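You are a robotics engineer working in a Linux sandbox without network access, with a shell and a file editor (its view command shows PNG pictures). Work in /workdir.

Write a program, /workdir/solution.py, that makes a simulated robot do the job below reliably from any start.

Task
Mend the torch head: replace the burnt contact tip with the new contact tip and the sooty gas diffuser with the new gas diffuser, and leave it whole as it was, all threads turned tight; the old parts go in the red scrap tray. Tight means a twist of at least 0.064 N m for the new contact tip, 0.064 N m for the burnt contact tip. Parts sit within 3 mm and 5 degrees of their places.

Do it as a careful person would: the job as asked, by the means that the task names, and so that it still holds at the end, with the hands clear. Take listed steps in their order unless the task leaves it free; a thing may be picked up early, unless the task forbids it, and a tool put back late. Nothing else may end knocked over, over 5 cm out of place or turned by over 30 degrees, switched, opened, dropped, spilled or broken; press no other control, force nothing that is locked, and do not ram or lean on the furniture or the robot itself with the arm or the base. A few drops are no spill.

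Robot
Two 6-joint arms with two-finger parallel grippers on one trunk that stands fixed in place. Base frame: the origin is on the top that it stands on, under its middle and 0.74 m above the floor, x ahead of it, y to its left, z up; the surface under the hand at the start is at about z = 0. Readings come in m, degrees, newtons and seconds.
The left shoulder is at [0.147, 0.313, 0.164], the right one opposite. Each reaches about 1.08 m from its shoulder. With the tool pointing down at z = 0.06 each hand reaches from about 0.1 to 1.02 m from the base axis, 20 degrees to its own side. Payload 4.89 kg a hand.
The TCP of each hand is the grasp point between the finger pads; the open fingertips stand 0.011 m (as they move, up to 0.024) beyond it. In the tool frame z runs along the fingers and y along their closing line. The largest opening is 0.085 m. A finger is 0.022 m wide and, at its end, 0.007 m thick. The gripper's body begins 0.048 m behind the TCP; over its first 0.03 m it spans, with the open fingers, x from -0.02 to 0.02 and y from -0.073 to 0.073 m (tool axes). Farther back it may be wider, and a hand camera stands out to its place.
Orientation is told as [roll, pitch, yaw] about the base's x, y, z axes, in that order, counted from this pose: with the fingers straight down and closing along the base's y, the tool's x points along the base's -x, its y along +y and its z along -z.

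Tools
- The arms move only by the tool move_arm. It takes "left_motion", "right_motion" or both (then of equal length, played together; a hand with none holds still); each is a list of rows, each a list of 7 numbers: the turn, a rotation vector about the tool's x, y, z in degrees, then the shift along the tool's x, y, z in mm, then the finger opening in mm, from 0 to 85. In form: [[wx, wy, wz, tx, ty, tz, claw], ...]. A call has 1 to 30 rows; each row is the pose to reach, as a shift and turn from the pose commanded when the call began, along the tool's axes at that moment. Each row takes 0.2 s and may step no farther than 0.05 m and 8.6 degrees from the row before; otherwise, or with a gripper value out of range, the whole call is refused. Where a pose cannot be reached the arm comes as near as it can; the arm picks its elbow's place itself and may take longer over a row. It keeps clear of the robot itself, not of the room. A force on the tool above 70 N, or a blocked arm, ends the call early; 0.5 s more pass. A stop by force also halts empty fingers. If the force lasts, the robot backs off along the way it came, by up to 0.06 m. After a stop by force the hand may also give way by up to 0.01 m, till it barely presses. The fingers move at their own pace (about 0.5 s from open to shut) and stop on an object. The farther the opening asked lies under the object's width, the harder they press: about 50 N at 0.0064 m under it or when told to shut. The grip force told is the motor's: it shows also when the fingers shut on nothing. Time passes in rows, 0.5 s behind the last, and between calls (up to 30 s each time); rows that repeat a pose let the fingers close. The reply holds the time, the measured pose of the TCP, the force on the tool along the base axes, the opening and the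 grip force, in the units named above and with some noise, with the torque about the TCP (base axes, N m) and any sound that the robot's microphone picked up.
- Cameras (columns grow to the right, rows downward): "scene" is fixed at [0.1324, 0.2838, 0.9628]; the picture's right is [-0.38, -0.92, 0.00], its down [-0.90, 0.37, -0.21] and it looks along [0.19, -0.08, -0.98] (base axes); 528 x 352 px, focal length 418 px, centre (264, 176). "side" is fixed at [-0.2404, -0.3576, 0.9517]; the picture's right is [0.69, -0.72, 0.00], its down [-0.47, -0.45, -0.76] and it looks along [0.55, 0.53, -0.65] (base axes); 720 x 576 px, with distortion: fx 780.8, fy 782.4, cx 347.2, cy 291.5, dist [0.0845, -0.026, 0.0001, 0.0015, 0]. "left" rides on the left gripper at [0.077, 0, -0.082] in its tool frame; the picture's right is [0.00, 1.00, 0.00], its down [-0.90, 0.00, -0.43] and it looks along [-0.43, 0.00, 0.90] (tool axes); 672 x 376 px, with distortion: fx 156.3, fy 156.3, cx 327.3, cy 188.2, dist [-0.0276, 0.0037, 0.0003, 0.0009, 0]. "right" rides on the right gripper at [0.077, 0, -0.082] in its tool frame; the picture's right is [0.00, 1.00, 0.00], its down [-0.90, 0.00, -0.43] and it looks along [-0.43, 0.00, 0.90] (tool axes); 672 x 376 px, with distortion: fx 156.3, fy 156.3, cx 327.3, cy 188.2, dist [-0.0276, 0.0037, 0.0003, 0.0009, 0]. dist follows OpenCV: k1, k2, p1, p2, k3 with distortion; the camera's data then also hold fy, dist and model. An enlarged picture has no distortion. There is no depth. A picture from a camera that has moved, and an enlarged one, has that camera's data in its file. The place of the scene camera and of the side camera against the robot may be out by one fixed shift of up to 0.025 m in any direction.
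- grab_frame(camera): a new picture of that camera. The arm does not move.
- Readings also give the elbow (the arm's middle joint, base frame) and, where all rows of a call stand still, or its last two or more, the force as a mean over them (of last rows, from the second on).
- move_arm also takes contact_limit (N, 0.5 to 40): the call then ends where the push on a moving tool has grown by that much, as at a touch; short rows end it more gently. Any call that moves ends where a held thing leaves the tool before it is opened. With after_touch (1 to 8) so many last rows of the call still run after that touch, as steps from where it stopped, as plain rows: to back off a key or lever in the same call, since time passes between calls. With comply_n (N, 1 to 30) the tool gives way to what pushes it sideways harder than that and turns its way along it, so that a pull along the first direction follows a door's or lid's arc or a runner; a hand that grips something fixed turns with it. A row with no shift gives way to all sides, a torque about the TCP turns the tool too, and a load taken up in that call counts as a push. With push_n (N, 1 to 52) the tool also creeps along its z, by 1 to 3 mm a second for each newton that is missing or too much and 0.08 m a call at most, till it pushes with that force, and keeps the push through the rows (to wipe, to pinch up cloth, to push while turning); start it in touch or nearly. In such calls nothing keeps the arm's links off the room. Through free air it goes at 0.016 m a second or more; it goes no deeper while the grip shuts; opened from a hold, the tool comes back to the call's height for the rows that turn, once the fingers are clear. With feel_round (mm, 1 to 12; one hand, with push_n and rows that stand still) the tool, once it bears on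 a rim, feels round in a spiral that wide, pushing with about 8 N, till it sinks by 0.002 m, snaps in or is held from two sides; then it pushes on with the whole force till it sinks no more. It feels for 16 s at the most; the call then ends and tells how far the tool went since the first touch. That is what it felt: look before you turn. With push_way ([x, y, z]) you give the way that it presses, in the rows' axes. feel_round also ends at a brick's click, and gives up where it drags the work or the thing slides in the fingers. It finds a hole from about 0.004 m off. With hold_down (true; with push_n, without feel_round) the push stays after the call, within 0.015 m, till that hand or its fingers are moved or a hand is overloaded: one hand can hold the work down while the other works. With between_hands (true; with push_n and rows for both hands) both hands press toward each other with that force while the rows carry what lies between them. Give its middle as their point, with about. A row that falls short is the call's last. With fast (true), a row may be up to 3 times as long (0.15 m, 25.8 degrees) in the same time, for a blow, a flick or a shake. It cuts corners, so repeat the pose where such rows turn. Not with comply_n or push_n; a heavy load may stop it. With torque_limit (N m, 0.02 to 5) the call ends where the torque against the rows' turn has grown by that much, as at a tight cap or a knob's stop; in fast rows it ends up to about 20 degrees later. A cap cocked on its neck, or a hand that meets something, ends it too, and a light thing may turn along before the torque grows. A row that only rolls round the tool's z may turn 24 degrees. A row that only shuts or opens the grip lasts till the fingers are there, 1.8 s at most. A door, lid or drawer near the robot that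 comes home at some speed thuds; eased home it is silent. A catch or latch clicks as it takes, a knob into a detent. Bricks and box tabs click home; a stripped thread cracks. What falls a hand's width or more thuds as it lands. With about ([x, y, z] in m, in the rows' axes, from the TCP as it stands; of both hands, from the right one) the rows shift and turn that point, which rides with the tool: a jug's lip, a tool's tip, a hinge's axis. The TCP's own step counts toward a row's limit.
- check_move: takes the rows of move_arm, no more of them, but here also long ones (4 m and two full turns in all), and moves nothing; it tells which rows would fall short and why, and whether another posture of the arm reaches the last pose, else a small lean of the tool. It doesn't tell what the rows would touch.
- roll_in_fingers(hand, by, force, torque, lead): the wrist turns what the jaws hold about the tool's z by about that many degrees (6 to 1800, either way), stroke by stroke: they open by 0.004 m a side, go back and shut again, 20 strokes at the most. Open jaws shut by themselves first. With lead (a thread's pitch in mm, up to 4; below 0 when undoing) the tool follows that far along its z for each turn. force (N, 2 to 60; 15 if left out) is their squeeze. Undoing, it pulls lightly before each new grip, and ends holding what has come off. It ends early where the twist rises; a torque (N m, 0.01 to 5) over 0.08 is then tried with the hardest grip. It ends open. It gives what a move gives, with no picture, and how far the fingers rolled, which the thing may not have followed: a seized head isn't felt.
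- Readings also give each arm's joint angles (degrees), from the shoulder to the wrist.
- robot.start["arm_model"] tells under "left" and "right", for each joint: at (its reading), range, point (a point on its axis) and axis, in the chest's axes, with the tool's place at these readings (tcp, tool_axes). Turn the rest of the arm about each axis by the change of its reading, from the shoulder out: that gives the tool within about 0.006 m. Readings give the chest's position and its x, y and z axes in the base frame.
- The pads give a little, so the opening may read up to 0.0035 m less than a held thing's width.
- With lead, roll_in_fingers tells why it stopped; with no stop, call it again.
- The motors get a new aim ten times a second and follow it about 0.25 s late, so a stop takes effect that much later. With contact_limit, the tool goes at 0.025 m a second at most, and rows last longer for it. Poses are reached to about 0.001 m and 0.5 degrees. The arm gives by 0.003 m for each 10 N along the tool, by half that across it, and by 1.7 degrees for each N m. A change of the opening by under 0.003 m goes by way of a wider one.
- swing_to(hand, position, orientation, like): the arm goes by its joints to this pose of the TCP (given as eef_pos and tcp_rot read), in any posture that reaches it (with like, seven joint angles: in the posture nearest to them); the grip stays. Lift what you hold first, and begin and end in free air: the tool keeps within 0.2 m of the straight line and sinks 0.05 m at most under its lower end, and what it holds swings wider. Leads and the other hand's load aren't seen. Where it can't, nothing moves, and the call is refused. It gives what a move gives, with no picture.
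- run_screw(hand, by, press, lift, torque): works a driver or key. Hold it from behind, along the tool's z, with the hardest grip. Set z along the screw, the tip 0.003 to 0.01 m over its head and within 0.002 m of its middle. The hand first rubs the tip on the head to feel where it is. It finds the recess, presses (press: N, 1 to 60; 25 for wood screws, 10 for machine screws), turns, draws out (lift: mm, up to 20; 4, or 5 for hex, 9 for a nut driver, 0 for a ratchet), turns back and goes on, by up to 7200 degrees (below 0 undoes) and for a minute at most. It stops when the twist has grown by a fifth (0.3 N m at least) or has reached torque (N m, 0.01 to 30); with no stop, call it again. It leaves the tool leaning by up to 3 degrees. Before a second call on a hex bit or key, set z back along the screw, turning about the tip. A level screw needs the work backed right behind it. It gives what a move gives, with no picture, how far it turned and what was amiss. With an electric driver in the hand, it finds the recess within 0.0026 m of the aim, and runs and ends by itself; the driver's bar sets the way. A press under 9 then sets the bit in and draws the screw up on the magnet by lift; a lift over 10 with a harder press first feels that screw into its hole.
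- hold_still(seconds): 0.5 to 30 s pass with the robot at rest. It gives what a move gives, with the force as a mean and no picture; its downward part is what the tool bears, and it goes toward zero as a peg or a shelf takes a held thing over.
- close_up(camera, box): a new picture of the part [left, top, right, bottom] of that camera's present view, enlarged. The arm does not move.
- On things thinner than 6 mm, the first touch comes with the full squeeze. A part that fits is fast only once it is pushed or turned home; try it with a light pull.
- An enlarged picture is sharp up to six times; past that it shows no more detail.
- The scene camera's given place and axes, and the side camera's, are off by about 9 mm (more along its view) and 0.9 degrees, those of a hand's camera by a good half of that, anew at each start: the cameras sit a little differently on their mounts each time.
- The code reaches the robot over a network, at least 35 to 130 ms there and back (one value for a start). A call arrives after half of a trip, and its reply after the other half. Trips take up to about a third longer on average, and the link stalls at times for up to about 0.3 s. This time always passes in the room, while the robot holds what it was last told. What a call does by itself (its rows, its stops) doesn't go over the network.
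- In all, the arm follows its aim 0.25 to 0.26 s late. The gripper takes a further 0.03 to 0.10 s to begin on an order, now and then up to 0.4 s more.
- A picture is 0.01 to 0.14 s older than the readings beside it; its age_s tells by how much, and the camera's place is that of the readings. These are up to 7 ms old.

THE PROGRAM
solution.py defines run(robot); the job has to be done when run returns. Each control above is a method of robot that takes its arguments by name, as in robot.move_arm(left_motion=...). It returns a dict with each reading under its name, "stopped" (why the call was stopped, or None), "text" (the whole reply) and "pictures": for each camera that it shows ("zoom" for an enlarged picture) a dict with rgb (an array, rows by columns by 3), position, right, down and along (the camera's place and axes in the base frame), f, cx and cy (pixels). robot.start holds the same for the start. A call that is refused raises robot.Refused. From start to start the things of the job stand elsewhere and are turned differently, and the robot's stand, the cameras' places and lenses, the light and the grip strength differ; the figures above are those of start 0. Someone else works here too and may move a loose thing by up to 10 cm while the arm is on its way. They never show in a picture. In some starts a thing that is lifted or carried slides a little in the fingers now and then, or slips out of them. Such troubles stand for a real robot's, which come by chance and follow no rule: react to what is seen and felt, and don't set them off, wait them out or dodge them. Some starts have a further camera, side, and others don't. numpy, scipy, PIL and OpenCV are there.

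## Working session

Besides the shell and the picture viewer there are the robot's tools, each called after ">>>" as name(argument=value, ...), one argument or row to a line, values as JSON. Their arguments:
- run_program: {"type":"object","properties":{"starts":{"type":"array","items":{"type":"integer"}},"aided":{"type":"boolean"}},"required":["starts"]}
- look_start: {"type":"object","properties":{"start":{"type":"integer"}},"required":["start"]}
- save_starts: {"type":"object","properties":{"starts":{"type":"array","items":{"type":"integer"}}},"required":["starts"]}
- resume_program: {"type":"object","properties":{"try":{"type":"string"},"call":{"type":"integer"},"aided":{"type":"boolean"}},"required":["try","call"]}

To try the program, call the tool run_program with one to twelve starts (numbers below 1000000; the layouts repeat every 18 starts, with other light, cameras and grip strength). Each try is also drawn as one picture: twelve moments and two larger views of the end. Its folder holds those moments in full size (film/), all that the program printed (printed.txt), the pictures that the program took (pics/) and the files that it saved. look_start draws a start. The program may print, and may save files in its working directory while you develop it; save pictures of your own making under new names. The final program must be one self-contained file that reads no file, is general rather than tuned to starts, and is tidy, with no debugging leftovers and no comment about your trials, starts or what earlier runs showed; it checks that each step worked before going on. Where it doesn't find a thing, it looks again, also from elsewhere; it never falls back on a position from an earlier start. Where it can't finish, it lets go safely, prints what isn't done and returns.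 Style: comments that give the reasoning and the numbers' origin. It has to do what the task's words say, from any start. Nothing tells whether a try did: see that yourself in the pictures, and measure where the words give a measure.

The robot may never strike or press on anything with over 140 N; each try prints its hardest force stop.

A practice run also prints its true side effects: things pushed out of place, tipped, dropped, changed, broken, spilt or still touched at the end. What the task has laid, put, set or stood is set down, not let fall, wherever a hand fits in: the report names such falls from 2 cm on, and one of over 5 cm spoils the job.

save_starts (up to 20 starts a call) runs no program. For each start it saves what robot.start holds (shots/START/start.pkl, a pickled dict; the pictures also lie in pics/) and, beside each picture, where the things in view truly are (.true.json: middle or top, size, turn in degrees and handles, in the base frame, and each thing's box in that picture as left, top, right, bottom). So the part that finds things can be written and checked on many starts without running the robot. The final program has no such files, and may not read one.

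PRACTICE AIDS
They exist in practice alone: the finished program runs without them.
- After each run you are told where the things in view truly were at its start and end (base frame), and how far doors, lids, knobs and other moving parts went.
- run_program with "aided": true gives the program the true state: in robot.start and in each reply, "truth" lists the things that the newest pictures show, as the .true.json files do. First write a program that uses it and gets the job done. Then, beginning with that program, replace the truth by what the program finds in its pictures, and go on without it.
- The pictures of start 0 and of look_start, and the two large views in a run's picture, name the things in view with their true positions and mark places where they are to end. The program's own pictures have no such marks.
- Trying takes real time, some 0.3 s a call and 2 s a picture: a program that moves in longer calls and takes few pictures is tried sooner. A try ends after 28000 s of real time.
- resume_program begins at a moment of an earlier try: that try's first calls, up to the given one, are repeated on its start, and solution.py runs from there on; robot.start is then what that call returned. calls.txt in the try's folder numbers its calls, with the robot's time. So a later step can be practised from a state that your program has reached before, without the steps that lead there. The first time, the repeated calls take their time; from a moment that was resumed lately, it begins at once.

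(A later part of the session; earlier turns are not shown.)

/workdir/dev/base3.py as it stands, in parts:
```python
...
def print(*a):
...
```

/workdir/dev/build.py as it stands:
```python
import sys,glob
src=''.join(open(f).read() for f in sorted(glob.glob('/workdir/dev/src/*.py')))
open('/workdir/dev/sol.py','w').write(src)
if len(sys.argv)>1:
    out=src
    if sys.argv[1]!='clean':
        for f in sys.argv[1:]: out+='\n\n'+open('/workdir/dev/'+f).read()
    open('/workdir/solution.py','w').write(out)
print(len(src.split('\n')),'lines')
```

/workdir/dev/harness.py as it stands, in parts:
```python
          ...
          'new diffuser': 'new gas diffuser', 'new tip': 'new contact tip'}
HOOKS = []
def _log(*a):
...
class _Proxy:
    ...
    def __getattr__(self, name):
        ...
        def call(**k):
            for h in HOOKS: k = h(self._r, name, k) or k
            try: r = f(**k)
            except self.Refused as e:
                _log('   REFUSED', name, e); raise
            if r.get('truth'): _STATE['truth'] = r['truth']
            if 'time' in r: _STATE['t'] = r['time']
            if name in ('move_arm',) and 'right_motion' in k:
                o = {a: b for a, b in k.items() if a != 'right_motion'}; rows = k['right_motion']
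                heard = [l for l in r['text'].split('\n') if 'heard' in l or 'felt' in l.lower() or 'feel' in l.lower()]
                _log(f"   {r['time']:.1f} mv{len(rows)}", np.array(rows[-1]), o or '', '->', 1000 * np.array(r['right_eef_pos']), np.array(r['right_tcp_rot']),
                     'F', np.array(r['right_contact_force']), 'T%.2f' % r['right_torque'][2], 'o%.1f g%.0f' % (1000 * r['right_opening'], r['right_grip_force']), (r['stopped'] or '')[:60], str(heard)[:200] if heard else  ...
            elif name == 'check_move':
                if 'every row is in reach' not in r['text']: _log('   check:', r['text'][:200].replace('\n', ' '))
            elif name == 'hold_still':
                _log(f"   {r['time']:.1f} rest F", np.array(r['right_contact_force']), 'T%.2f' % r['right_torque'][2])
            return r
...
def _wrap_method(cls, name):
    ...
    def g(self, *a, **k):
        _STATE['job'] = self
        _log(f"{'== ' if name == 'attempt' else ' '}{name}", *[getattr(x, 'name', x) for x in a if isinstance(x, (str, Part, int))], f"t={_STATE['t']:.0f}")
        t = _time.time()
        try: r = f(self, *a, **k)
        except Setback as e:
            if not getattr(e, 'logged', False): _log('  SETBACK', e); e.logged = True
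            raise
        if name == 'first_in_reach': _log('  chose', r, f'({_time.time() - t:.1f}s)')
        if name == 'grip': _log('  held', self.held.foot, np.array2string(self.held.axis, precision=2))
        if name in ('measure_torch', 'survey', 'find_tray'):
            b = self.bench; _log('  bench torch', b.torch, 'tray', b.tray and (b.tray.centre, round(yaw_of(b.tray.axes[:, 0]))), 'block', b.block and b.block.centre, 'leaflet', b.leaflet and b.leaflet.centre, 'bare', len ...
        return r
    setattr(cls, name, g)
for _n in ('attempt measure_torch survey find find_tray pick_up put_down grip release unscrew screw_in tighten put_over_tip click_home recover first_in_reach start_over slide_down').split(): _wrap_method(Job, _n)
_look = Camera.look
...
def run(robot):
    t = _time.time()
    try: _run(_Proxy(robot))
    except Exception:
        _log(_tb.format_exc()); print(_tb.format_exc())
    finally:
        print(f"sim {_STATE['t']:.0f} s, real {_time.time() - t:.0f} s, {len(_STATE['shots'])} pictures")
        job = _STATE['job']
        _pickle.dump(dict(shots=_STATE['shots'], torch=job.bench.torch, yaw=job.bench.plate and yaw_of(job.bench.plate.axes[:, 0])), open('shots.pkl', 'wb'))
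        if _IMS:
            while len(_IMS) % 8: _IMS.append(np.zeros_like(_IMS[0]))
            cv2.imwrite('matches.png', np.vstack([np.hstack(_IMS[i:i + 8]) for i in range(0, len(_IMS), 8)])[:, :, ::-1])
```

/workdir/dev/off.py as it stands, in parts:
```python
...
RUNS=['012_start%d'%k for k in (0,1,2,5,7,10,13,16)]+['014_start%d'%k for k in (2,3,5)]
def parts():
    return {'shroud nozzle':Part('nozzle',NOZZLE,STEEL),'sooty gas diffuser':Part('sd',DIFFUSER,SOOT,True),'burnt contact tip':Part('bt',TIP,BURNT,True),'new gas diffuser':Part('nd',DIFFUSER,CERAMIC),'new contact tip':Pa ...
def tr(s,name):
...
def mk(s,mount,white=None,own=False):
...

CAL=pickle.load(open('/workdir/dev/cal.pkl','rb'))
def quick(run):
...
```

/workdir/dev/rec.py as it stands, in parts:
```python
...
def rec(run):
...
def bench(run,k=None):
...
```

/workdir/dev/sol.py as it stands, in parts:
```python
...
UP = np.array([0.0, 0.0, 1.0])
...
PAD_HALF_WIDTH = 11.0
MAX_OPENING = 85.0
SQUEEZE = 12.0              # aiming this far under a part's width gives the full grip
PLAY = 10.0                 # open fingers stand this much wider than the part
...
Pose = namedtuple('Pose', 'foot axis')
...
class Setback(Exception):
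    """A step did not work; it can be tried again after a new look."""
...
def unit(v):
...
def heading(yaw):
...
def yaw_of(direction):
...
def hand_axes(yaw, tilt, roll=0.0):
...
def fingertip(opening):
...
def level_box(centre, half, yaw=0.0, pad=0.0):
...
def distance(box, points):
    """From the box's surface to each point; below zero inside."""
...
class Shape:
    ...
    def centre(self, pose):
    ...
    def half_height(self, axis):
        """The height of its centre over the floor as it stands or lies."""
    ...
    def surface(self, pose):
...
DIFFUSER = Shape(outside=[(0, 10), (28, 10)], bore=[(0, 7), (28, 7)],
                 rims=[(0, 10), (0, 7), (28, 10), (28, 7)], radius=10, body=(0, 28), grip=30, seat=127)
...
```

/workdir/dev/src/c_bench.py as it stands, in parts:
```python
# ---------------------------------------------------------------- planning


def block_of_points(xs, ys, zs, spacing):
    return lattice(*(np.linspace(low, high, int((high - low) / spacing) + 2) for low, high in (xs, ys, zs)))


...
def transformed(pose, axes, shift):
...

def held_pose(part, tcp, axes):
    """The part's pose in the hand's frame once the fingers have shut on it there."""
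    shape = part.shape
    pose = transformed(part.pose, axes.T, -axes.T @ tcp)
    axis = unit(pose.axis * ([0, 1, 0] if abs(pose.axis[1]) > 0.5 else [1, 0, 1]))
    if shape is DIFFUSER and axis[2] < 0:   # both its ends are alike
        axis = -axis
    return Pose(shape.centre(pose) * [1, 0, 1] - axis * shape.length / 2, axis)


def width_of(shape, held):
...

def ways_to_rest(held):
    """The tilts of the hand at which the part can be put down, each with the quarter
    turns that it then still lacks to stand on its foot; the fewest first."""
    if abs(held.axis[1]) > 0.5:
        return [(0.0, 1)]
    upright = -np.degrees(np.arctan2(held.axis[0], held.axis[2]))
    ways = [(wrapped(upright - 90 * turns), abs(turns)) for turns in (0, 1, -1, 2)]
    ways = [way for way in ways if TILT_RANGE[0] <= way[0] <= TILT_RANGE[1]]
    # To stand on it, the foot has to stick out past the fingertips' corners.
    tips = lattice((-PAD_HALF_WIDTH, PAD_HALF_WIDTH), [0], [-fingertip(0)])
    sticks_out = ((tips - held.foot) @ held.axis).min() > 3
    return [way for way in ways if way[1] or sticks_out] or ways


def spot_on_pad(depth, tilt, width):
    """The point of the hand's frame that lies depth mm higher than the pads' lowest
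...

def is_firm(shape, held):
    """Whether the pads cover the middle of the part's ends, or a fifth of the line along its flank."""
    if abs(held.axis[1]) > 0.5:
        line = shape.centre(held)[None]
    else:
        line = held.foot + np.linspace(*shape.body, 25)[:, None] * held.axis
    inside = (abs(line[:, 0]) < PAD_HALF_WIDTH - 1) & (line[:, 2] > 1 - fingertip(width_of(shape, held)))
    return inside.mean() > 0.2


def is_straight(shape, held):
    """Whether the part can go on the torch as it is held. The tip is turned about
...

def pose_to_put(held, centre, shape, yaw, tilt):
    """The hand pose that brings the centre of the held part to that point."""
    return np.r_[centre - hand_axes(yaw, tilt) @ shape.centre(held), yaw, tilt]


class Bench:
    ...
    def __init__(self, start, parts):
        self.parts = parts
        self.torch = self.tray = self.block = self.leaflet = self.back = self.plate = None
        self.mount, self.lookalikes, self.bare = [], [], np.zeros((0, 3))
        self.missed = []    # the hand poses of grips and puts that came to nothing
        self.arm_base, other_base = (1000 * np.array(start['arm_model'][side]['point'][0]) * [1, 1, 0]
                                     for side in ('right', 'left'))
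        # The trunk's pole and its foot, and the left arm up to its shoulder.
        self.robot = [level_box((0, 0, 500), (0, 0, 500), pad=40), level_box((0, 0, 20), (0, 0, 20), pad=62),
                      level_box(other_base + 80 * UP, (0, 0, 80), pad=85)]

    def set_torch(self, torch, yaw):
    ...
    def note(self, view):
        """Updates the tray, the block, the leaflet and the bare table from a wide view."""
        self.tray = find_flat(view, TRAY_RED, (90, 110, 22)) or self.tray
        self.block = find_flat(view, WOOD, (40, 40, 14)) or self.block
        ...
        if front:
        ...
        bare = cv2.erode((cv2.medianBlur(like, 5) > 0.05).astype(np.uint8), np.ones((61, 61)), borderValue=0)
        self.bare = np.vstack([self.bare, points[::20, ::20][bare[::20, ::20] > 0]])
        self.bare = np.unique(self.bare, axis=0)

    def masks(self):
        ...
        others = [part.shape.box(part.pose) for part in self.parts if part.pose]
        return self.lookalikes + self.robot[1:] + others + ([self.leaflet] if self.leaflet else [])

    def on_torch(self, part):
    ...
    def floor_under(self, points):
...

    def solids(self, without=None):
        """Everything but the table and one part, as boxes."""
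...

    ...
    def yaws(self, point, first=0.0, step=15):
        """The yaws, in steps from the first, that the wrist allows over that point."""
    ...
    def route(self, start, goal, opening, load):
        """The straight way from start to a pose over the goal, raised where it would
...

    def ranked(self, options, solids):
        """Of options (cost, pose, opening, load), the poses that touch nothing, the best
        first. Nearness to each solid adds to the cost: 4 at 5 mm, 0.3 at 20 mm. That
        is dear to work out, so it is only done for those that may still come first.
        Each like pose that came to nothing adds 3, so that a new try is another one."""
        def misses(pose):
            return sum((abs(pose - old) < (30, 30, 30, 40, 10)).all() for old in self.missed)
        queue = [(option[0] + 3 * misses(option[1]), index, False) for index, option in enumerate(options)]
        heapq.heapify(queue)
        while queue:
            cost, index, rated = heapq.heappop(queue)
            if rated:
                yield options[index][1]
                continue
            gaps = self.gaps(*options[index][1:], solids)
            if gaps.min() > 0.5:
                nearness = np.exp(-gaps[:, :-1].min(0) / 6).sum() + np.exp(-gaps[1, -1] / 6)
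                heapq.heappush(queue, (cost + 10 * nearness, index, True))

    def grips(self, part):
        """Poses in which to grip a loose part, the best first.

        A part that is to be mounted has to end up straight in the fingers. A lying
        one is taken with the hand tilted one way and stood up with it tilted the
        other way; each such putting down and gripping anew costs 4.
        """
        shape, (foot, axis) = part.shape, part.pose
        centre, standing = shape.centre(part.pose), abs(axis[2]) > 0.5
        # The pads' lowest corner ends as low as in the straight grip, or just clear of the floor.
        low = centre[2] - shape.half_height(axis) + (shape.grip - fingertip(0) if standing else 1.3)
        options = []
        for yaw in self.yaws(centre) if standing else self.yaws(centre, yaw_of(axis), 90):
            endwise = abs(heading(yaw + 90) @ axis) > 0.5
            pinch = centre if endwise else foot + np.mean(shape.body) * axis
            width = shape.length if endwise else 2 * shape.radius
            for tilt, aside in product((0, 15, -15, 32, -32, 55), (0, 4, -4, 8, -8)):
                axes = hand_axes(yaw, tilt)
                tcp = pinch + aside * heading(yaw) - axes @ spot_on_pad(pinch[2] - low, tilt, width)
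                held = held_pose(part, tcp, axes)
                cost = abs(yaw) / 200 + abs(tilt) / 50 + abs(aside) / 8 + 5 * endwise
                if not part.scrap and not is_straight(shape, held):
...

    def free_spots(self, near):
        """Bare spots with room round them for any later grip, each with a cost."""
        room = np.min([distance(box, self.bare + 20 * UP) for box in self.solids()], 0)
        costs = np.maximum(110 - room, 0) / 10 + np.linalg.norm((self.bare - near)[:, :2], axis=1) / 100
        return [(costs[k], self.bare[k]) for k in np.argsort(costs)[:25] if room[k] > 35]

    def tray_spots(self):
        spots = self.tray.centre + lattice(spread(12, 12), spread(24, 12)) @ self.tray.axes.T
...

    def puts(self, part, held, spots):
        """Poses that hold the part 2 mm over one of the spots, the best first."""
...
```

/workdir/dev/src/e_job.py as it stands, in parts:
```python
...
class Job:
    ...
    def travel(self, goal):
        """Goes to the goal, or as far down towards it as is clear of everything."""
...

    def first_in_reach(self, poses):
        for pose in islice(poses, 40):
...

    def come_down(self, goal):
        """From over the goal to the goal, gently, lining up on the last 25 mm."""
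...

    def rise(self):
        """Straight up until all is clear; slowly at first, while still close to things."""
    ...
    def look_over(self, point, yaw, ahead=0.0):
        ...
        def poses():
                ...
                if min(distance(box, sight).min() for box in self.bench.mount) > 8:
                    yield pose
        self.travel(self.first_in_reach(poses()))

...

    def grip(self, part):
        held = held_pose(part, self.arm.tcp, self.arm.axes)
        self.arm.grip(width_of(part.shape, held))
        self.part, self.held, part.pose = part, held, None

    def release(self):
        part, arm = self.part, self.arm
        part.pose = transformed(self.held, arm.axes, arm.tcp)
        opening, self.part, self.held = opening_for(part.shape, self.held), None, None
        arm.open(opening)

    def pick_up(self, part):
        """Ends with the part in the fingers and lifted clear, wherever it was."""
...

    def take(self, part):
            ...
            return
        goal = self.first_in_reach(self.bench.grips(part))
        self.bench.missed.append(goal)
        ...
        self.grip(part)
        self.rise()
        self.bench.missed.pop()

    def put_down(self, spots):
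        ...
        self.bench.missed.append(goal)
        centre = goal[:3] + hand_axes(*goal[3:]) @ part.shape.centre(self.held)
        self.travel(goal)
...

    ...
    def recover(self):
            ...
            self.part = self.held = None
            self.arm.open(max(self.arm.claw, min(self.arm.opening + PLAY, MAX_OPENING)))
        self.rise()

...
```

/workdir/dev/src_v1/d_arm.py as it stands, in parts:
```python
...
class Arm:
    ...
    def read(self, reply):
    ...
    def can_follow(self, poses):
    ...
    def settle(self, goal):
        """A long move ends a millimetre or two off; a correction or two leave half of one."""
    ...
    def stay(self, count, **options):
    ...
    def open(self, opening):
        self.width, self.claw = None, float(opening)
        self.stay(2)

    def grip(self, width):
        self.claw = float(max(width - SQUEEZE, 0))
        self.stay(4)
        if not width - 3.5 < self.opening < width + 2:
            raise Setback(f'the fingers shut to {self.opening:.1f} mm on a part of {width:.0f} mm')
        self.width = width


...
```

```bash
cd /workdir; cat > dev/chain.py <<'E'
"""planner only: drop a part at random, count the grips until it is straight in the fingers"""
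import sys; sys.path.insert(0,'/workdir/dev')
from off import *
from collections import Counter
cv2.setNumThreads(1)
rng=np.random.default_rng(int(sys.argv[1])); N=int(sys.argv[2]); res=Counter(); out=[]
def drop(b,part):
    sh=part.shape; sol=b.solids(without=part)
    while True:
        c=b.torch+np.r_[rng.normal(0,80,2),0]; ax=heading(rng.uniform(0,360)); c[2]=b.floor_under(c)+sh.radius
        def ok(c):
            p=Pose(c-ax*sh.length/2,ax); pts=sh.surface(p)+0.3*UP
            return min(distance(x,pts).min() for x in sol)>0 and distance(b.leaflet,pts).min()>0 and (c-b.leaflet.centre)@b.leaflet.axes[:,0]<0
        if not ok(c): continue
        if rng.random()<.4:   # rolls until it meets something
            d=np.cross(UP,ax)*rng.choice([-1,1]); f=b.floor_under(c)
            for k in range(120):
                if not ok(c+d) or b.floor_under(c+d)!=f: break
                c=c+d
        return Pose(c-ax*sh.length/2,ax)
for it in range(N):
    run=RUNS[rng.integers(len(RUNS))]
    S,m,white,b=quick(run); P=parts(); s=[x for x in S if x['tag']=='survey2'][0]; b.note(mk(s,m,white)); b.parts=list(P.values())
    for nm in ('new gas diffuser','new contact tip'):
        c=1000*np.array(tr(s,nm)['centre']); P[nm].pose=Pose(c-UP*P[nm].shape.length/2,UP)
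    for nm,part in P.items():
        keep=part.pose; part.pose=drop(b,part); first=part.pose; steps=[]; t=time.time()
        for k in range(6):
            g=next(b.grips(part),None)
            if g is None: steps.append('NOGRIP'); break
            held=held_pose(part,g[:3],hand_axes(*g[3:])); part.pose=None
            steps.append(('E' if abs(held.axis[1])>.5 else 'g')+'%.0f'%g[4])
            if not part.scrap and is_straight(part.shape,held): break
            p=next(b.puts(part,held,b.tray_spots() if part.scrap else b.free_spots(g[:3])),None)
            if p is None: steps.append('NOPUT'); break
            steps.append('p%.0f'%p[4])
            if part.scrap: break
            q=transformed(held,hand_axes(*p[3:]),p[:3]-2*UP); part.pose=q
        c=part.shape.centre(first); loc=(c-b.torch)@b.plate.axes
        res[(part.name,' '.join(steps))]+=1
        if 'NO' in steps[-1] or len(steps)>5: print(run,part.name,'at',loc.round(),'dir',round(yaw_of(first.axis@b.plate.axes)),steps,flush=True)
        out.append((run,part.name,first,steps)); part.pose=keep
for k,v in sorted(res.items()): print(v,k)
E
export OMP_NUM_THREADS=1 OPENBLAS_NUM_THREADS=1; time (python3 dev/chain.py 1 20 > /tmp/c1.txt & python3 dev/chain.py 2 20 > /tmp/c2.txt; wait); cat /tmp/c1.txt /tmp/c2.txt
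```

```text
012_start10 nozzle at [-16. -47.  22.] dir 163 ['E-15', 'p0', 'g0', 'p0', 'g0', 'p0', 'g0', 'p0', 'g0', 'p0', 'g0', 'p0']
012_start10 sd at [  1. -22.  18.] dir 174 ['NOGRIP']
012_start10 nozzle at [-72. -31.  14.] dir 83 ['E-15', 'p0', 'g0', 'p0', 'g0', 'p0', 'g0', 'p0', 'g0', 'p0', 'g0', 'p0']
012_start10 nd at [32. 76. 10.] dir -35 ['NOGRIP']
012_start2 nd at [15. 25. 18.] dir -111 ['NOGRIP']
014_start5 nd at [-31. 129.  10.] dir 24 ['E0', 'p0', 'g0', 'p0', 'g0', 'p0', 'g0', 'p0', 'g0', 'p0', 'g0', 'p0']
012_start2 nozzle at [ 77. -57.  22.] dir -133 ['NOGRIP']
014_start5 nozzle at [-70.  59.  14.] dir 116 ['g-32', 'p58', 'g15', 'p15', 'g15', 'p15', 'g15', 'p15', 'g15', 'p15', 'g15', 'p15']
012_start7 sd at [16. 28. 18.] dir 36 ['NOGRIP']
012_start7 bt at [-68. 119.   6.] dir 151 ['NOGRIP']
014_start5 nd at [100. 144.  10.] dir -64 ['g0', 'p0', 'g0', 'p0', 'g0', 'p0', 'g0', 'p0', 'g0', 'p0', 'g0', 'p0']
014_start5 nt at [10. 98.  6.] dir 77 ['g0', 'p0', 'g0', 'p0', 'g0', 'p0', 'g0', 'p0', 'g0', 'p0', 'g0', 'p0']
012_start16 nd at [101.  30.  10.] dir 133 ['NOGRIP']
012_start10 nt at [ 23. -46.  14.] dir 27 ['g55', 'p55', 'g0', 'p0', 'g0', 'p0', 'g0', 'p0', 'g0', 'p0', 'g0', 'p0']
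1 ('bt', 'E0 p0')
1 ('bt', 'NOGRIP')
1 ('bt', 'g-15 p-15')
4 ('bt', 'g-32 p-32')
10 ('bt', 'g0 p0')
1 ('bt', 'g15 p15')
1 ('bt', 'g32 p32')
1 ('bt', 'g55 p-35')
2 ('nd', 'E-32 p0 g-32 p58 g0')
1 ('nd', 'E0 p0 g-32 p58 g0')
1 ('nd', 'E0 p0 g0 p0 g0 p0 g0 p0 g0 p0 g0 p0')
3 ('nd', 'NOGRIP')
11 ('nd', 'g-32 p58 g0')
1 ('nd', 'g0 p0 g0 p0 g0 p0 g0 p0 g0 p0 g0 p0')
1 ('nd', 'g0 p0 g55 p-35 g0')
1 ('nozzle', 'E-15 p0 g-32 p58 g0')
2 ('nozzle', 'E-15 p0 g0 p0 g0 p0 g0 p0 g0 p0 g0 p0')
4 ('nozzle', 'E0 p0 g-32 p58 g0')
1 ('nozzle', 'NOGRIP')
3 ('nozzle', 'g-15 p-15 g-32 p58 g0')
4 ('nozzle', 'g-32 p58 g0')
1 ('nozzle', 'g-32 p58 g15 p15 g15 p15 g15 p15 g15 p15 g15 p15')
2 ('nozzle', 'g0 p0 g-32 p58 g0')
1 ('nozzle', 'g15 p15 g-32 p58 g0')
1 ('nozzle', 'g55 p-35 g0')
1 ('nt', 'E-15 p0 g-32 p58 g0')
2 ('nt', 'E-32 p0 g-32 p58 g0')
3 ('nt', 'E0 p0 g-32 p58 g0')
1 ('nt', 'g-15 p-15 g-32 p58 g0')
2 ('nt', 'g-32 p-32 g-32 p58 g0')
5 ('nt', 'g-32 p58 g0')
1 ('nt', 'g0 p0 g-32 p58 g0')
1 ('nt', 'g0 p0 g0 p0 g0 p0 g0 p0 g0 p0 g0 p0')
1 ('nt', 'g15 p15 g-32 p58 g0')
1 ('nt', 'g55 p-35 g0')
1 ('nt', 'g55 p55 g-32 p58 g0')
1 ('nt', 'g55 p55 g0 p0 g0 p0 g0 p0 g0 p0 g0 p0')
3 ('sd', 'E-15 p0')
4 ('sd', 'E0 p0')
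1 ('sd', 'E55 p0')
2 ('sd', 'NOGRIP')
2 ('sd', 'g-15 p-15')
3 ('sd', 'g-32 p-32')
2 ('sd', 'g0 p0')
2 ('sd', 'g15 p15')
1 ('sd', 'g55 p55')
014_start3 sd at [ 19. -37.  18.] dir -158 ['NOGRIP']
012_start2 nozzle at [-87. -45.  14.] dir 122 ['NOGRIP']
012_start2 bt at [-58.  45.   6.] dir -60 ['NOGRIP']
012_start2 nt at [-58.  42.   6.] dir -60 ['NOGRIP']
012_start5 nozzle at [-194.   97.   14.] dir -179 ['g0', 'p0', 'g0', 'p0', 'g0', 'p0', 'g0', 'p0', 'g0', 'p0', 'g0', 'p0']
012_start5 nd at [133. 203.  10.] dir 160 ['g-15', 'p-15', 'g-15', 'p-15', 'g-15', 'p-15', 'g-15', 'p-15', 'g-15', 'p-15', 'g-15', 'p-15']
012_start2 sd at [ 119. -236.   10.] dir -128 ['NOGRIP']
012_start2 nt at [116. -79.   6.] dir 104 ['NOGRIP']
012_start16 sd at [20. 73. 10.] dir 164 ['NOGRIP']
012_start16 bt at [119. -66.   6.] dir -45 ['NOGRIP']
012_start16 nd at [97. 79. 10.] dir -127 ['NOGRIP']
014_start5 nt at [46. 43. 14.] dir 40 ['NOGRIP']
014_start3 sd at [52. 39. 18.] dir -168 ['NOGRIP']
014_start3 nd at [109. -76.  10.] dir -55 ['NOGRIP']
014_start3 sd at [144. 229.  10.] dir -175 ['NOGRIP']
014_start3 bt at [-70. 121.  10.] dir -137 ['NOGRIP']
014_start3 nt at [-85.  48.   6.] dir 58 ['g-32', 'p-32', 'g0', 'p0', 'g0', 'p0', 'g0', 'p0', 'g0', 'p0', 'g0', 'p0']
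2 ('bt', 'E-15 p0')
1 ('bt', 'E0 p0')
3 ('bt', 'NOGRIP')
2 ('bt', 'g-15 p-15')
3 ('bt', 'g-32 p-32')
5 ('bt', 'g0 p0')
1 ('bt', 'g15 p15')
1 ('bt', 'g32 p32')
2 ('bt', 'g55 p-35')
3 ('nd', 'E-15 p0 g-32 p58 g0')
1 ('nd', 'E0 p0 g-32 p58 g0')
1 ('nd', 'E55 p0 g-32 p58 g0')
2 ('nd', 'NOGRIP')
1 ('nd', 'g-15 p-15 g-15 p-15 g-15 p-15 g-15 p-15 g-15 p-15 g-15 p-15')
1 ('nd', 'g-15 p-15 g-32 p58 g0')
6 ('nd', 'g-32 p58 g0')
2 ('nd', 'g0 p0 g-32 p58 g0')
1 ('nd', 'g15 p15 g-32 p58 g0')
2 ('nd', 'g55 p-35 g0')
1 ('nozzle', 'E-15 p0 g-32 p58 g0')
2 ('nozzle', 'E-32 p0 g-32 p58 g0')
2 ('nozzle', 'E0 p0 g-32 p58 g0')
1 ('nozzle', 'E32 p0 g-32 p58 g0')
1 ('nozzle', 'NOGRIP')
1 ('nozzle', 'g-15 p-15 g-32 p58 g0')
4 ('nozzle', 'g-32 p-32 g-32 p58 g0')
4 ('nozzle', 'g-32 p58 g0')
1 ('nozzle', 'g0 p0 g-32 p58 g0')
1 ('nozzle', 'g0 p0 g0 p0 g0 p0 g0 p0 g0 p0 g0 p0')
1 ('nozzle', 'g15 p15 g-32 p58 g0')
1 ('nozzle', 'g32 p32 g-32 p58 g0')
3 ('nt', 'NOGRIP')
2 ('nt', 'g-32 p-32 g-32 p58 g0')
1 ('nt', 'g-32 p-32 g0 p0 g0 p0 g0 p0 g0 p0 g0 p0')
1 ('nt', 'g-32 p-32 g55 p-35 g0')
5 ('nt', 'g-32 p58 g0')
6 ('nt', 'g0 p0 g-32 p58 g0')
1 ('nt', 'g0 p0 g55 p-35 g0')
1 ('nt', 'g55 p-35 g0')
3 ('sd', 'E-15 p0')
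1 ('sd', 'E-32 p0')
5 ('sd', 'NOGRIP')
2 ('sd', 'g-15 p-15')
3 ('sd', 'g-32 p-32')
5 ('sd', 'g0 p0')
1 ('sd', 'g32 p32')
real	4m25.209s
user	8m7.480s
sys	0m4.852s
```

```bash
cd /workdir; python3 - <<'E'
def sub(f,a,b):
    s=open(f).read(); assert s.count(a)==1,(f,a,s.count(a)); open(f,'w').write(s.replace(a,b))
def between(f,a,b,new):
    s=open(f).read(); i=s.index(a); j=s.index(b,i); open(f,'w').write(s[:i]+new+s[j:])
C='dev/src/c_bench.py'; J='dev/src/e_job.py'; D='dev/src/d_arm.py'
between(C,'def held_pose','def ways_to_rest','''def held_pose(shape, pose, tcp, axes, endwise):
    """A part's pose in the hand's frame once the fingers have shut on its ends or its flanks."""
    pose = transformed(pose, axes.T, -axes.T @ tcp)
    axis = unit(pose.axis * ([0, 1, 0] if endwise else [1, 0, 1]) + 1e-6 * heading(90))
    if shape is DIFFUSER and axis[2] < 0:   # both its ends are alike
        axis = -axis
    return Pose(shape.centre(pose) * [1, 0, 1] - axis * shape.length / 2, axis)


def span(shape, axis, yaw):
    """The width of a part between the pads of a hand at that yaw."""
    sine = abs(heading(yaw + 90) @ axis)
    cosine = np.sqrt(max(1 - sine ** 2, 1e-6))
    return min(2 * shape.radius * cosine + shape.length * sine,
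               2 * (shape.radius + PAD_HALF_WIDTH * sine) / cosine)


''')
sub(C,'''def is_firm(shape, held):
''','''def is_firm(shape, held, width):
''')
sub(C,"1 - fingertip(width_of(shape, held)))","1 - fingertip(width))")
sub(C,'''def pose_to_put(''','''def regrips(shape, held):
    """How often the part has yet to be put down and gripped anew."""
    return 0 if is_straight(shape, held) else 1 + ways_to_rest(held)[0][1]


def pose_to_put(''')
sub(C,"self.missed = []    # the hand poses of grips and puts that came to nothing","self.tried = []     # the hand poses of the grips and puts so far")
sub(C,'''        # The trunk's pole and its foot, and the left arm up to its shoulder.
        self.robot = [level_box((0, 0, 500), (0, 0, 500), pad=40), level_box((0, 0, 20), (0, 0, 20), pad=62),
                      level_box(other_base + 80 * UP, (0, 0, 80), pad=85)]
''','''        # The trunk's pole, the room that the right arm needs round its own base,
        # the trunk's foot, and the left arm up to its shoulder.
        self.robot = [level_box((0, 0, 500), (0, 0, 500), pad=40), level_box(self.arm_base, (0, 0, 400), pad=120),
                      level_box((0, 0, 20), (0, 0, 20), pad=62), level_box(other_base + 80 * UP, (0, 0, 80), pad=85)]
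''')
sub(C,"self.robot[1:]","self.robot[2:]")
sub(C,"points[::20, ::20][bare[::20, ::20] > 0]","points[::30, ::30][bare[::30, ::30] > 0]")
sub(C,"    def solids(self, without=None):","    def solids(self, without=None):")
between(C,'    def ranked(self','    def free_spots','''    def ranked(self, options, solids):
        """Of the options, those that touch nothing, the best first.

        Each like pose that was used before adds 3 to the cost, so that a new try is
        another one. Nearness to each solid adds 4 at 5 mm and 0.3 at 20 mm. That is
        dear to work out, so it is only done for those that may still come first.
        """
        def repeats(pose):
            return sum((abs(pose - old) < (30, 30, 30, 40, 10)).all() for old in self.tried)
        queue = [(option.cost + 3 * repeats(option.pose), index, False) for index, option in enumerate(options)]
        heapq.heapify(queue)
        while queue:
            cost, index, rated = heapq.heappop(queue)
            option = options[index]
            if rated:
                yield option
                continue
            gaps = self.gaps(option.pose, option.opening, option.load, solids)
            if gaps.min() > 0.5:
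                nearness = np.exp(-gaps[:, :-1].min(0) / 6).sum() + np.exp(-gaps[1, -1] / 6)
                heapq.heappush(queue, (cost + 10 * nearness, index, True))

    def grips(self, part, pose):
        """Ways to grip a loose part that has this pose, the best first.

        A part that is to be mounted has to end up straight in the fingers. A lying
        one is taken with the hand tilted one way and stood up with it tilted the
        other way; each such putting down and gripping anew costs 4. Where there is no
        room to grip it across, it is taken by its ends or, failing that, askew.
        """
        shape, (foot, axis) = part.shape, pose
        centre, standing = shape.centre(pose), abs(axis[2]) > 0.5
        # The pads' lowest corner ends as low as in the straight grip, or just clear of the floor.
        low = centre[2] - shape.half_height(axis) + (shape.grip - fingertip(0) if standing else 1.3)
        options = []
        for yaw in self.yaws(centre, 0.0 if standing else yaw_of(axis)):
            width, skew = span(shape, axis, yaw), abs(heading(yaw + 90) @ axis)
            across = skew < 0.1
            pinch = foot + np.mean(shape.body) * axis if across else centre
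            for tilt, aside in product((0, 15, -15, 32, -32, 55), (0, 4, -4, 8, -8)):
                axes = hand_axes(yaw, tilt)
                tcp = pinch + aside * heading(yaw) - axes @ spot_on_pad(pinch[2] - low, tilt, width)
                held = held_pose(shape, pose, tcp, axes, endwise=not across)
                cost = abs(yaw) / 200 + abs(tilt) / 50 + abs(aside) / 8 + (0 if across else 5 if skew > 0.99 else 12)
                if is_firm(shape, held, width):
                    options.append(Option(cost + (0 if part.scrap else 4 * regrips(shape, held)),
                                          np.r_[tcp, yaw, tilt], min(width + PLAY, MAX_OPENING), [], held))
        return self.ranked(options, self.solids(without=part))

''')
between(C,'    def free_spots','    def tray_spots','''    def free_spots(self, near):
        """Bare spots, each with a cost for lack of room round it and for its distance."""
        room = np.min([distance(box, self.bare + 20 * UP) for box in self.solids()], 0)
        costs = np.maximum(110 - room, 0) / 10 + np.linalg.norm((self.bare - near)[:, :2], axis=1) / 100
        return [(costs[k], self.bare[k]) for k in np.argsort(costs)[:80] if room[k] > 35]

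''')
s=open(C).read(); i=s.index('    def puts(self')
open(C,'w').write(s[:i]+'''    def puts(self, part, held, width, spots):
        """Ways to hold the part 2 mm over one of the spots, the best first. A part that
        is still needed is put only where the next grip can do better than this one."""
        def leads_on(put):
            resting = transformed(held, hand_axes(*put.pose[3:]), put.pose[:3] - 2 * UP)
            grip = next(self.grips(part, resting), None)
            return grip is not None and regrips(shape, grip.held) < max(regrips(shape, held), 1)

        shape, options = part.shape, []
        load = [(shape.surface(held), 0.0)]
        for (cost, spot), (tilt, turns) in product(spots, ways_to_rest(held)):
            for yaw in self.yaws(spot, step=30):
                height = self.floor_under(spot) + shape.half_height(hand_axes(yaw, tilt) @ held.axis) + 2
                pose = pose_to_put(held, spot + height * UP, shape, yaw, tilt)
                total = cost + abs(yaw) / 200 + abs(tilt) / 50 + (0 if part.scrap else 20 * turns)
                options.append(Option(total, pose, width + PLAY, load, held))
        return (put for put in self.ranked(options, self.solids()) if part.scrap or leads_on(put))


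''')
sub(C,'''def block_of_points(''','''# A pose of the hand with its cost, the fingers' opening, what they carry there (as in
# hand_model) and the part's pose in them once they are shut.
Option = namedtuple('Option', 'cost pose opening load held')


def block_of_points(''')
sub(C,"# ---------------------------------------------------------------- planning\n\n\n","# ---------------------------------------------------------------- planning\n\n")

sub(D,'''        self.claw = float(max(width - SQUEEZE, 0))
        self.stay(4)
        if not width - 3.5 < self.opening < width + 2:
            raise Setback(f'the fingers shut to {self.opening:.1f} mm on a part of {width:.0f} mm')
''','''        self.claw = float(max(width - SQUEEZE, 0))
        self.stay(4)
        if self.opening < width - 3.5:
            raise Setback(f'the fingers shut to {self.opening:.1f} mm on a part of {width:.0f} mm')
''')
sub(D,"self.width, self.claw = None, float(opening)","self.width, self.claw = None, float(min(opening, MAX_OPENING))")

between(J,'    def first_in_reach','    def come_down','''    def first_in_reach(self, options):
        for option in islice(options, 40):
            if self.arm.can_follow([*self.route(option.pose), option.pose]):
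                return option
        raise Setback('the hand finds no room there')

''')
sub(J,'''                    yield pose
        self.travel(self.first_in_reach(poses()))''','''                    yield Option(0, pose, self.arm.opening, [], self.held)
        self.travel(self.first_in_reach(poses()).pose)''')
between(J,'    def grip(self, part):','    def pick_up','''    def grip(self, part):
        shape, arm = part.shape, self.arm
        arm.grip(2 * shape.radius)
        self.held = held_pose(shape, part.pose, arm.tcp, arm.axes, endwise=arm.opening > 2 * shape.radius + 2)
        self.part, part.pose = part, None

    def release(self):
        self.part.pose = transformed(self.held, self.arm.axes, self.arm.tcp)
        self.part = self.held = None
        self.arm.open(self.arm.opening + PLAY)

''')
between(J,'        goal = self.first_in_reach(self.bench.grips(part))','        centre = goal','''        _, goal, opening, _, _ = self.first_in_reach(self.bench.grips(part, part.pose))
        self.bench.tried.append(goal)
        self.arm.open(opening)
        self.travel(goal)
        self.come_down(goal)
        self.arm.settle(goal)
        self.grip(part)
        self.rise()

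    def put_down(self, spots):
        """Lowers the part on one of the spots until it touches, and only then lets go."""
        part = self.part
        goal = self.first_in_reach(self.bench.puts(part, self.held, self.arm.opening, spots)).pose
        self.bench.tried.append(goal)
''')
sub(J,"        self.rise()\n        self.bench.missed.pop()\n","        self.rise()\n")
sub(J,"self.arm.open(max(self.arm.claw, min(self.arm.opening + PLAY, MAX_OPENING)))","self.arm.open(max(self.arm.claw, self.arm.opening + PLAY))")
s=open('dev/chain.py').read()
s=s.replace("g=next(b.grips(part),None)","g=next(b.grips(part,part.pose),None)")
s=s.replace("held=held_pose(part,g[:3],hand_axes(*g[3:])); part.pose=None","held,w,g=g.held,g.opening-PLAY,g.pose; sk=abs(heading(g[3]+90)@part.pose.axis); part.pose=None")
s=s.replace("('E' if abs(held.axis[1])>.5 else 'g')+'%.0f'%g[4]","('E' if sk>.99 else 'S' if sk>.1 else 'g')")
s=s.replace("b.puts(part,held,b.tray","b.puts(part,held,w,b.tray").replace("steps.append('p%.0f'%p[4])","p=p.pose; steps.append('p')")
s=s.replace("res[(part.name,' '.join(steps))]+=1","res[('scrap' if part.scrap else 'new',''.join(steps))]+=1; T.append(time.time()-t)").replace("out=[]","out=[]; T=[]")
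s+="print('time mean %.1f max %.1f'%(np.mean(T),max(T)))\n"
open('dev/chain.py','w').write(s)
E
python3 dev/build.py; grep -n "opening_for\|width_of\|missed" dev/src/*.py; export OMP_NUM_THREADS=1 OPENBLAS_NUM_THREADS=1; time (timeout 550 python3 dev/chain.py 1 20 > /tmp/c1.txt & timeout 550 python3 dev/chain.py 2 20 > /tmp/c2.txt; wait); cat /tmp/c1.txt /tmp/c2.txt
```

```text
1535 lines
012_start7 bt at [-68. 119.   6.] dir 151 ['NOGRIP']
012_start16 nd at [101.  30.  10.] dir 133 ['NOGRIP']
012_start2 nt at [116. -79.   6.] dir 104 ['NOGRIP']
014_start3 bt at [-70. 121.  10.] dir -137 ['NOGRIP']
10 ('new', 'Epgpg')
1 ('new', 'NOGRIP')
6 ('new', 'Spgpg')
18 ('new', 'gpg')
25 ('new', 'gpgpg')
7 ('scrap', 'Ep')
1 ('scrap', 'NOGRIP')
8 ('scrap', 'Sp')
24 ('scrap', 'gp')
time mean 4.7 max 10.8
real	9m10.027s
user	17m13.882s
sys	0m5.011s
```

```bash
cd /workdir; python3 - <<'E'
s=open('dev/harness.py').read()
s=s.replace("            for h in HOOKS:","            if _STATE['t'] > LIMIT[0]: raise KeyboardInterrupt('too long')\n            for h in HOOKS:")
s=s.replace("HOOKS = []","HOOKS = []; LIMIT = [1600]")
s=s.replace("except Exception:\n        _log(_tb","except (Exception, KeyboardInterrupt):\n        _log(_tb")
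s=s.replace("_log('  chose', r, f'","_log('  chose', r.pose, 'open %.0f cost %.1f' % (r.opening, r.cost), f'")
s=s.replace("find_tray pick_up put_down","find_tray take put_down")
s=s.replace("_log('  held', self.held.foot, np.array2string(self.held.axis, precision=2))","_log('  held', self.held.foot, np.array2string(self.held.axis, precision=2), 'o%.1f' % self.arm.opening)")
open('dev/harness.py','w').write(s)
E
cat > dev/drops.py <<'E'
# ======== development only: lets every part fall once while it is carried
LIMIT[0] = 2600
_DROP = dict(rng=None, left={}, wait={})
def _drop_hook(robot, name, k):
    job = _STATE['job']
    if _DROP['rng'] is None:
        _DROP['rng'] = np.random.default_rng(int(robot.start['pictures']['right']['rgb'].sum()))
        _DROP['left'] = {n: 1 for n in _NAMES}
    rng = _DROP['rng']
    if name != 'move_arm' or not job or not job.part or len(k) > 1 or 'right_motion' not in k: return
    rows, part = k['right_motion'], job.part.name
    moving = np.hypot(*rows[-1][3:5]) > 30 and len(rows) > 4
    if moving and _DROP['left'][part] and (part != 'nozzle' or rng.random() < 0.5 or job.new_tip.pose and job.bench.on_torch(job.new_tip)):
        _DROP['left'][part] -= 1
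        j = int(rng.integers(0, len(rows) - 3))
        rows = [list(r) for r in rows]
        for r in rows[j:j + 2]: r[6] = min(85, job.arm.opening + 8)
        _log(f'  INJECTED drop of the {part} in row {j} of {len(rows)}')
        return dict(k, right_motion=rows[:j + 4])
HOOKS.append(_drop_hook)
E
python3 dev/build.py harness.py drops.py
```

```text
1535 lines
```

>>> run_program(
  starts=[13,9],
  aided=true,
)

```text
start 13: the program ran to its end; ended at 901 s after 487 calls; force stops 0; side effects: none; picture: runs/020_start13/film.png
truly, at the start (base frame, m): new gas diffuser middle [0.211, 0.21, 0.014], turned 35.0 degrees; new contact tip middle [0.379, 0.111, 0.028], turned -18.0 degrees; shroud nozzle middle [0.335, 0.145, 0.143], turned -90.0 degrees; burnt contact tip middle [0.335, 0.145, 0.157], turned -90.0 degrees; red scrap tray top [0.3, 0.32, 0.004], turned -113.0 degrees; torch leaflet middle [0.552, 0.207, 0.133], turned -95.0 degrees; wooden tip block middle [0.293, -0.032, 0.007], turned -93.0 degrees
truly, at the end (base frame, m): new gas diffuser middle [0.211, 0.21, 0.014], turned 35.0 degrees; new contact tip middle [0.335, 0.145, 0.157], turned -81.0 degrees; shroud nozzle middle [0.165, 0.166, 0.038], turned -90.0 degrees; burnt contact tip middle [0.321, 0.336, 0.024], turned 162.0 degrees; sooty gas diffuser middle [0.301, 0.319, 0.018], turned -120.0 degrees; red scrap tray top [0.3, 0.32, 0.004], turned -113.0 degrees; torch leaflet middle [0.552, 0.207, 0.133], turned -95.0 degrees; wooden tip block middle [0.293, -0.032, 0.007], turned -93.0 degrees; red scrap tray middle [0.3, 0.32, 0.011], turned -113.0 degrees
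find the torch: the views of the torch do not agree
put the sooty diffuser in the tray: the part has slipped out of the fingers
put the burnt tip in the tray: the part has slipped out of the fingers
screw the new tip in: the part has slipped out of the fingers
the new tip is tight at 0.12 N m
put the new diffuser on: the hand finds no room there
put the new diffuser on: the hand finds no room there
put the new diffuser on: the hand finds no room there
put the new diffuser on: the hand finds no room there
put the new diffuser on: the hand finds no room there
put the new diffuser on: the hand finds no room there
put the new diffuser on: the hand finds no room there
put the new diffuser on: the hand finds no room there
put the new diffuser on: the hand finds no room there
put the new diffuser on: the hand finds no room there
not done: put the new diffuser on
not done: click the nozzle on
sim 901 s, real 1290 s, 53 pictures

start 9: the program ran to its end; ended at 1405 s after 942 calls; force stops 0; side effects: none; picture: runs/020_start9/film.png
truly, at the start (base frame, m): new gas diffuser middle [0.189, 0.115, 0.014], turned -154.0 degrees; new contact tip middle [0.229, 0.121, 0.02], turned 99.0 degrees; shroud nozzle middle [0.335, 0.145, 0.143], turned -90.0 degrees; burnt contact tip middle [0.335, 0.145, 0.157], turned -90.0 degrees; red scrap tray top [0.269, 0.277, 0.004], turned -73.0 degrees; torch leaflet middle [0.57, 0.086, 0.133], turned -89.0 degrees; wooden tip block middle [0.342, -0.031, 0.007], turned -51.0 degrees; red scrap tray middle [0.269, 0.277, 0.011], turned -73.0 degrees
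truly, at the end (base frame, m): new gas diffuser middle [0.335, 0.145, 0.141], turned -150.0 degrees; new contact tip middle [0.335, 0.145, 0.157], turned 96.0 degrees; shroud nozzle middle [0.335, 0.145, 0.143], turned -107.0 degrees; burnt contact tip middle [0.27, 0.277, 0.01], turned 90.0 degrees; sooty gas diffuser middle [0.174, -0.298, 0.01], turned -91.0 degrees; red scrap tray top [0.269, 0.277, 0.004], turned -73.0 degrees; torch leaflet middle [0.57, 0.086, 0.133], turned -89.0 degrees; wooden tip block middle [0.342, -0.031, 0.007], turned -51.0 degrees; red scrap tray middle [0.269, 0.277, 0.011], turned -73.0 degrees
put the sooty diffuser in the tray: the part has slipped out of the fingers
put the sooty diffuser in the tray: the hand finds no room there
put the sooty diffuser in the tray: the hand finds no room there
put the sooty diffuser in the tray: the hand finds no room there
put the sooty diffuser in the tray: the hand finds no room there
put the sooty diffuser in the tray: the hand finds no room there
put the sooty diffuser in the tray: the hand finds no room there
put the sooty diffuser in the tray: the hand finds no room there
put the sooty diffuser in the tray: the hand finds no room there
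put the sooty diffuser in the tray: the hand finds no room there
put the burnt tip in the tray: the part has slipped out of the fingers
screw the new tip in: the part has slipped out of the fingers
the new tip is tight at 0.12 N m
put the new diffuser on: the part has slipped out of the fingers
click the nozzle on: the part has slipped out of the fingers
put the sooty diffuser in the tray: the hand finds no room there
put the sooty diffuser in the tray: the hand finds no room there
put the sooty diffuser in the tray: the hand finds no room there
put the sooty diffuser in the tray: the hand finds no room there
put the sooty diffuser in the tray: the hand finds no room there
put the sooty diffuser in the tray: the hand finds no room there
put the sooty diffuser in the tray: the hand finds no room there
put the sooty diffuser in the tray: the hand finds no room there
put the sooty diffuser in the tray: the hand finds no room there
put the sooty diffuser in the tray: the hand finds no room there
not done: put the sooty diffuser in the tray
sim 1405 s, real 2249 s, 71 pictures
```

```bash
cd /workdir; cat > /tmp/L.sh <<'E'
#!/bin/bash
# outline of a run's log
grep -v "^   " /workdir/runs/$1/log.txt | grep -v -E "first_in|  bench|^ (release|pick_up|tighten|find_tray|take|recover|grip (burnt|new) tip)|held .* o1[12]\.[0-9]$|match_in_hand" | sed 's/  */ /g; s/match_resting/mr/; s/match_on_torch/mt/; s/ axis / /' | cut -c1-130
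E
/tmp/L.sh 020_start13 | awk '/attempt take the sooty/{p=1} p' | head -90
```

```text
== attempt take the sooty diffuser off sooty diffuser t=128
 find sooty diffuser t=128
 mt #5 shot16 sooty diffuser met 0.78 like 0.54 c [334.1 145.1 142.8] [-0. 0. 1.] err [-0.9 0.1 1.8] tilt 0 (0.2s)
 grip sooty diffuser t=142
 held [ -0.2 -0. -30.1] [0.01 0. 1. ] o20.7
== attempt put the sooty diffuser in the tray sooty diffuser t=149
 chose [355.4 320.8 181. 0. 0. ] open 21 cost 0.0 (0.9s)
 INJECTED drop of the sooty diffuser in row 0 of 10
 SETBACK the part has slipped out of the fingers
 chose [355.4 320.8 181. 0. 0. ] open 18 cost 0.0 (0.8s)
 find sooty diffuser t=157
 mt #6 shot18 sooty diffuser met 0.80 like 0.52 c [334. 145. 141.7] [0. 0. 1.] err [-1. -0. 0.7] tilt 0 (0.3s)
 grip sooty diffuser t=172
 held [ 0.3 -0. -30.6] [-0. 0. 1.] o20.4
 chose [356.2 319.8 181. -0. 0. ] open 20 cost 0.0 (0.9s)
 put_down t=183
 chose [301.4 319.9 36.6 -30. 0.1] open 30 cost 0.2 (5.6s)
 chose [356.6 319.8 181. 0. 0. ] open 30 cost 0.0 (1.0s)
 find sooty diffuser t=210
 chose [301.1 319.1 111.8 0. 0. ] open 30 cost 0.0 (1.4s)
 mr #8 shot22 sooty diffuser met 0.92 like 0.80 c [300.4 319.6 18.2] [-0. 0. -1.] err [-0.6 0.6 0.2] tilt 0 (1.2s)
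== attempt unscrew the burnt tip burnt tip t=214
 find burnt tip t=214
 mt #9 shot23 burnt tip met 0.83 like 0.84 c [334.1 145.2 158.5] [ 0. -0. 1.] err [-0.9 0.2 1.5] tilt 0 (0.3s)
 unscrew burnt tip t=221
== attempt put the burnt tip in the tray burnt tip t=310
 chose [356.7 319.2 181. -0. 0. ] open 12 cost 0.0 (1.4s)
 INJECTED drop of the burnt tip in row 1 of 20
 SETBACK the part has slipped out of the fingers
 chose [356.7 319.2 181. -0. 0. ] open 10 cost 0.0 (0.9s)
 find burnt tip t=323
 mt #10 shot25 burnt tip met 0.82 like 0.83 c [336. 145.1 161.4] [ 0. -0. 1.] err [ 1. 0.1 -1.6] tilt 0 (0.3s)
 unscrew burnt tip t=329
 chose [355.9 319.8 181. 0. 0. ] open 11 cost 0.0 (1.4s)
 put_down t=361
 chose [321.8 336.8 40.2 60. 0.3] open 21 cost 0.3 (5.8s)
 chose [356.4 319.7 181. -0. 0. ] open 21 cost 0.0 (0.7s)
 find burnt tip t=392
 chose [321.7 336.9 108.8 -0. 0. ] open 21 cost 0.0 (1.0s)
 mr #12 shot29 burnt tip met 0.76 like 0.79 c [321.7 336.1 24. ] [-0. 0. 1.] err [0.7 0.1 0. ] tilt 0 (2.9s)
== attempt screw the new tip in new tip t=396
 screw_in new tip t=396
 find new tip t=396
 chose [379.3 111.5 114. 0. 0. ] open 21 cost 0.0 (3.4s)
 mr #13 shot30 new tip met 0.87 like 0.48 c [379.6 111.5 28. ] [-0. -0. 1.] err [ 0.6 0.5 -0. ] tilt 0 (3.2s)
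 chose [379.6 98.4 46. 90. -15. ] open 22 cost 5.8 (14.8s)
 put_down t=435
 chose [ 422.2 -104.9 40.2 0. -14.9] open 22 cost 2.4 (4.1s)
 INJECTED drop of the new tip in row 4 of 14
 SETBACK the part has slipped out of the fingers
 screw_in new tip t=443
 find new tip t=443
 mt #14 shot31 new tip met 0.37 like 0.00 c [336.1 145.3 175. ] [0. 0. 1.] err [-77.9 103.3 169. ] tilt 90 (0.3s)
 survey t=446
 mr #15 shot33 new tip met 0.92 like 0.70 c [414.4 42.1 6. ] [ 0.77 -0.63 -0. ] err [ 0.4 0.1 -0. ] tilt 90 (3.0s)
 chose [414.4 42.1 116. -0. 0. ] open 10 cost 0.0 (2.7s)
 mr #16 shot34 new tip met 0.92 like 0.67 c [414.2 41.7 6. ] [ 0.78 -0.63 0. ] err [ 0.2 -0.3 0. ] tilt 90 (3.8s)
 chose [413.4 42.3 25.3 -39.1 0. ] open 22 cost 8.2 (5.3s)
 put_down t=489
 chose [ 404.8 -134.3 27.1 -60. 0.4] open 22 cost 22.1 (11.7s)
 find new tip t=516
 chose [ 404.5 -135.1 108. -0. 0. ] open 22 cost 0.0 (1.2s)
 mr #17 shot35 new tip met 0.84 like 0.60 c [ 404.8 -136. 5.7] [ 0.5 -0.87 -0. ] err [-0.2 -0. -0.3] tilt 90 (4.2s)
 chose [ 409.1 -143.5 27.2 120.1 -32. ] open 22 cost 5.7 (6.3s)
 put_down t=550
 chose [ 405.1 -155.8 30.5 -90. 58.3] open 22 cost 1.7 (9.3s)
 find new tip t=584
 chose [ 403.7 -134.7 114. -0. 0. ] open 21 cost 0.0 (1.7s)
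 mr #18 shot36 new tip met 0.87 like 0.69 c [ 404.1 -134.8 20. ] [-0. 0. 1.] err [ 0.1 0.2 -0. ] tilt 0 (2.5s)
 chose [ 404.1 -134.8 36. 0. 0. ] open 22 cost 0.0 (3.0s)
 mt #20 shot38 new tip met 0.93 like 0.49 c [335.6 145.1 155.9] [ 0. -0. 1.] err [ 0.6 0.1 -1.1] tilt 0 (0.2s)
== attempt put the new diffuser on new diffuser t=717
 put_over_tip new diffuser t=717
 find new diffuser t=717
 chose [532.3 2.6 296. 0. 0. ] open 21 cost 0.0 (2.6s)
 mr #21 shot39 new diffuser met 0.66 like 0.99 c [544.2 9.2 10. ] [ 0.11 0.99 -0. ] err [ 333.2 -200.8 -4. ] tilt 0 (1.9s)
 SETBACK the hand finds no room there
 put_over_tip new diffuser t=734
 find new diffuser t=734
 chose [544.2 9.2 312. 0. 0. ] open 31 cost 0.0 (5.1s)
 mr #22 shot40 new diffuser met 0.69 like 0.91 c [538.6 19.7 10. ] [-0.09 -1. 0. ] err [ 327.6 -190.3 -4. ] tilt 0 (1.8s)
 SETBACK the hand finds no room there
 put_over_tip new diffuser t=750
 find new diffuser t=750
 chose [538.6 19.7 312. 0. 0. ] open 41 cost 0.0 (4.3s)
 mr #23 shot41 new diffuser met 0.64 like 0.97 c [540.5 16. 10. ] [0.23 0.97 0. ] err [ 329.5 -194. -4. ] tilt 0 (1.8s)
 SETBACK the hand finds no room there
 put_over_tip new diffuser t=765
 find new diffuser t=765
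 chose [540.5 16. 312. -0. 0. ] open 51 cost 0.0 (3.3s)
```

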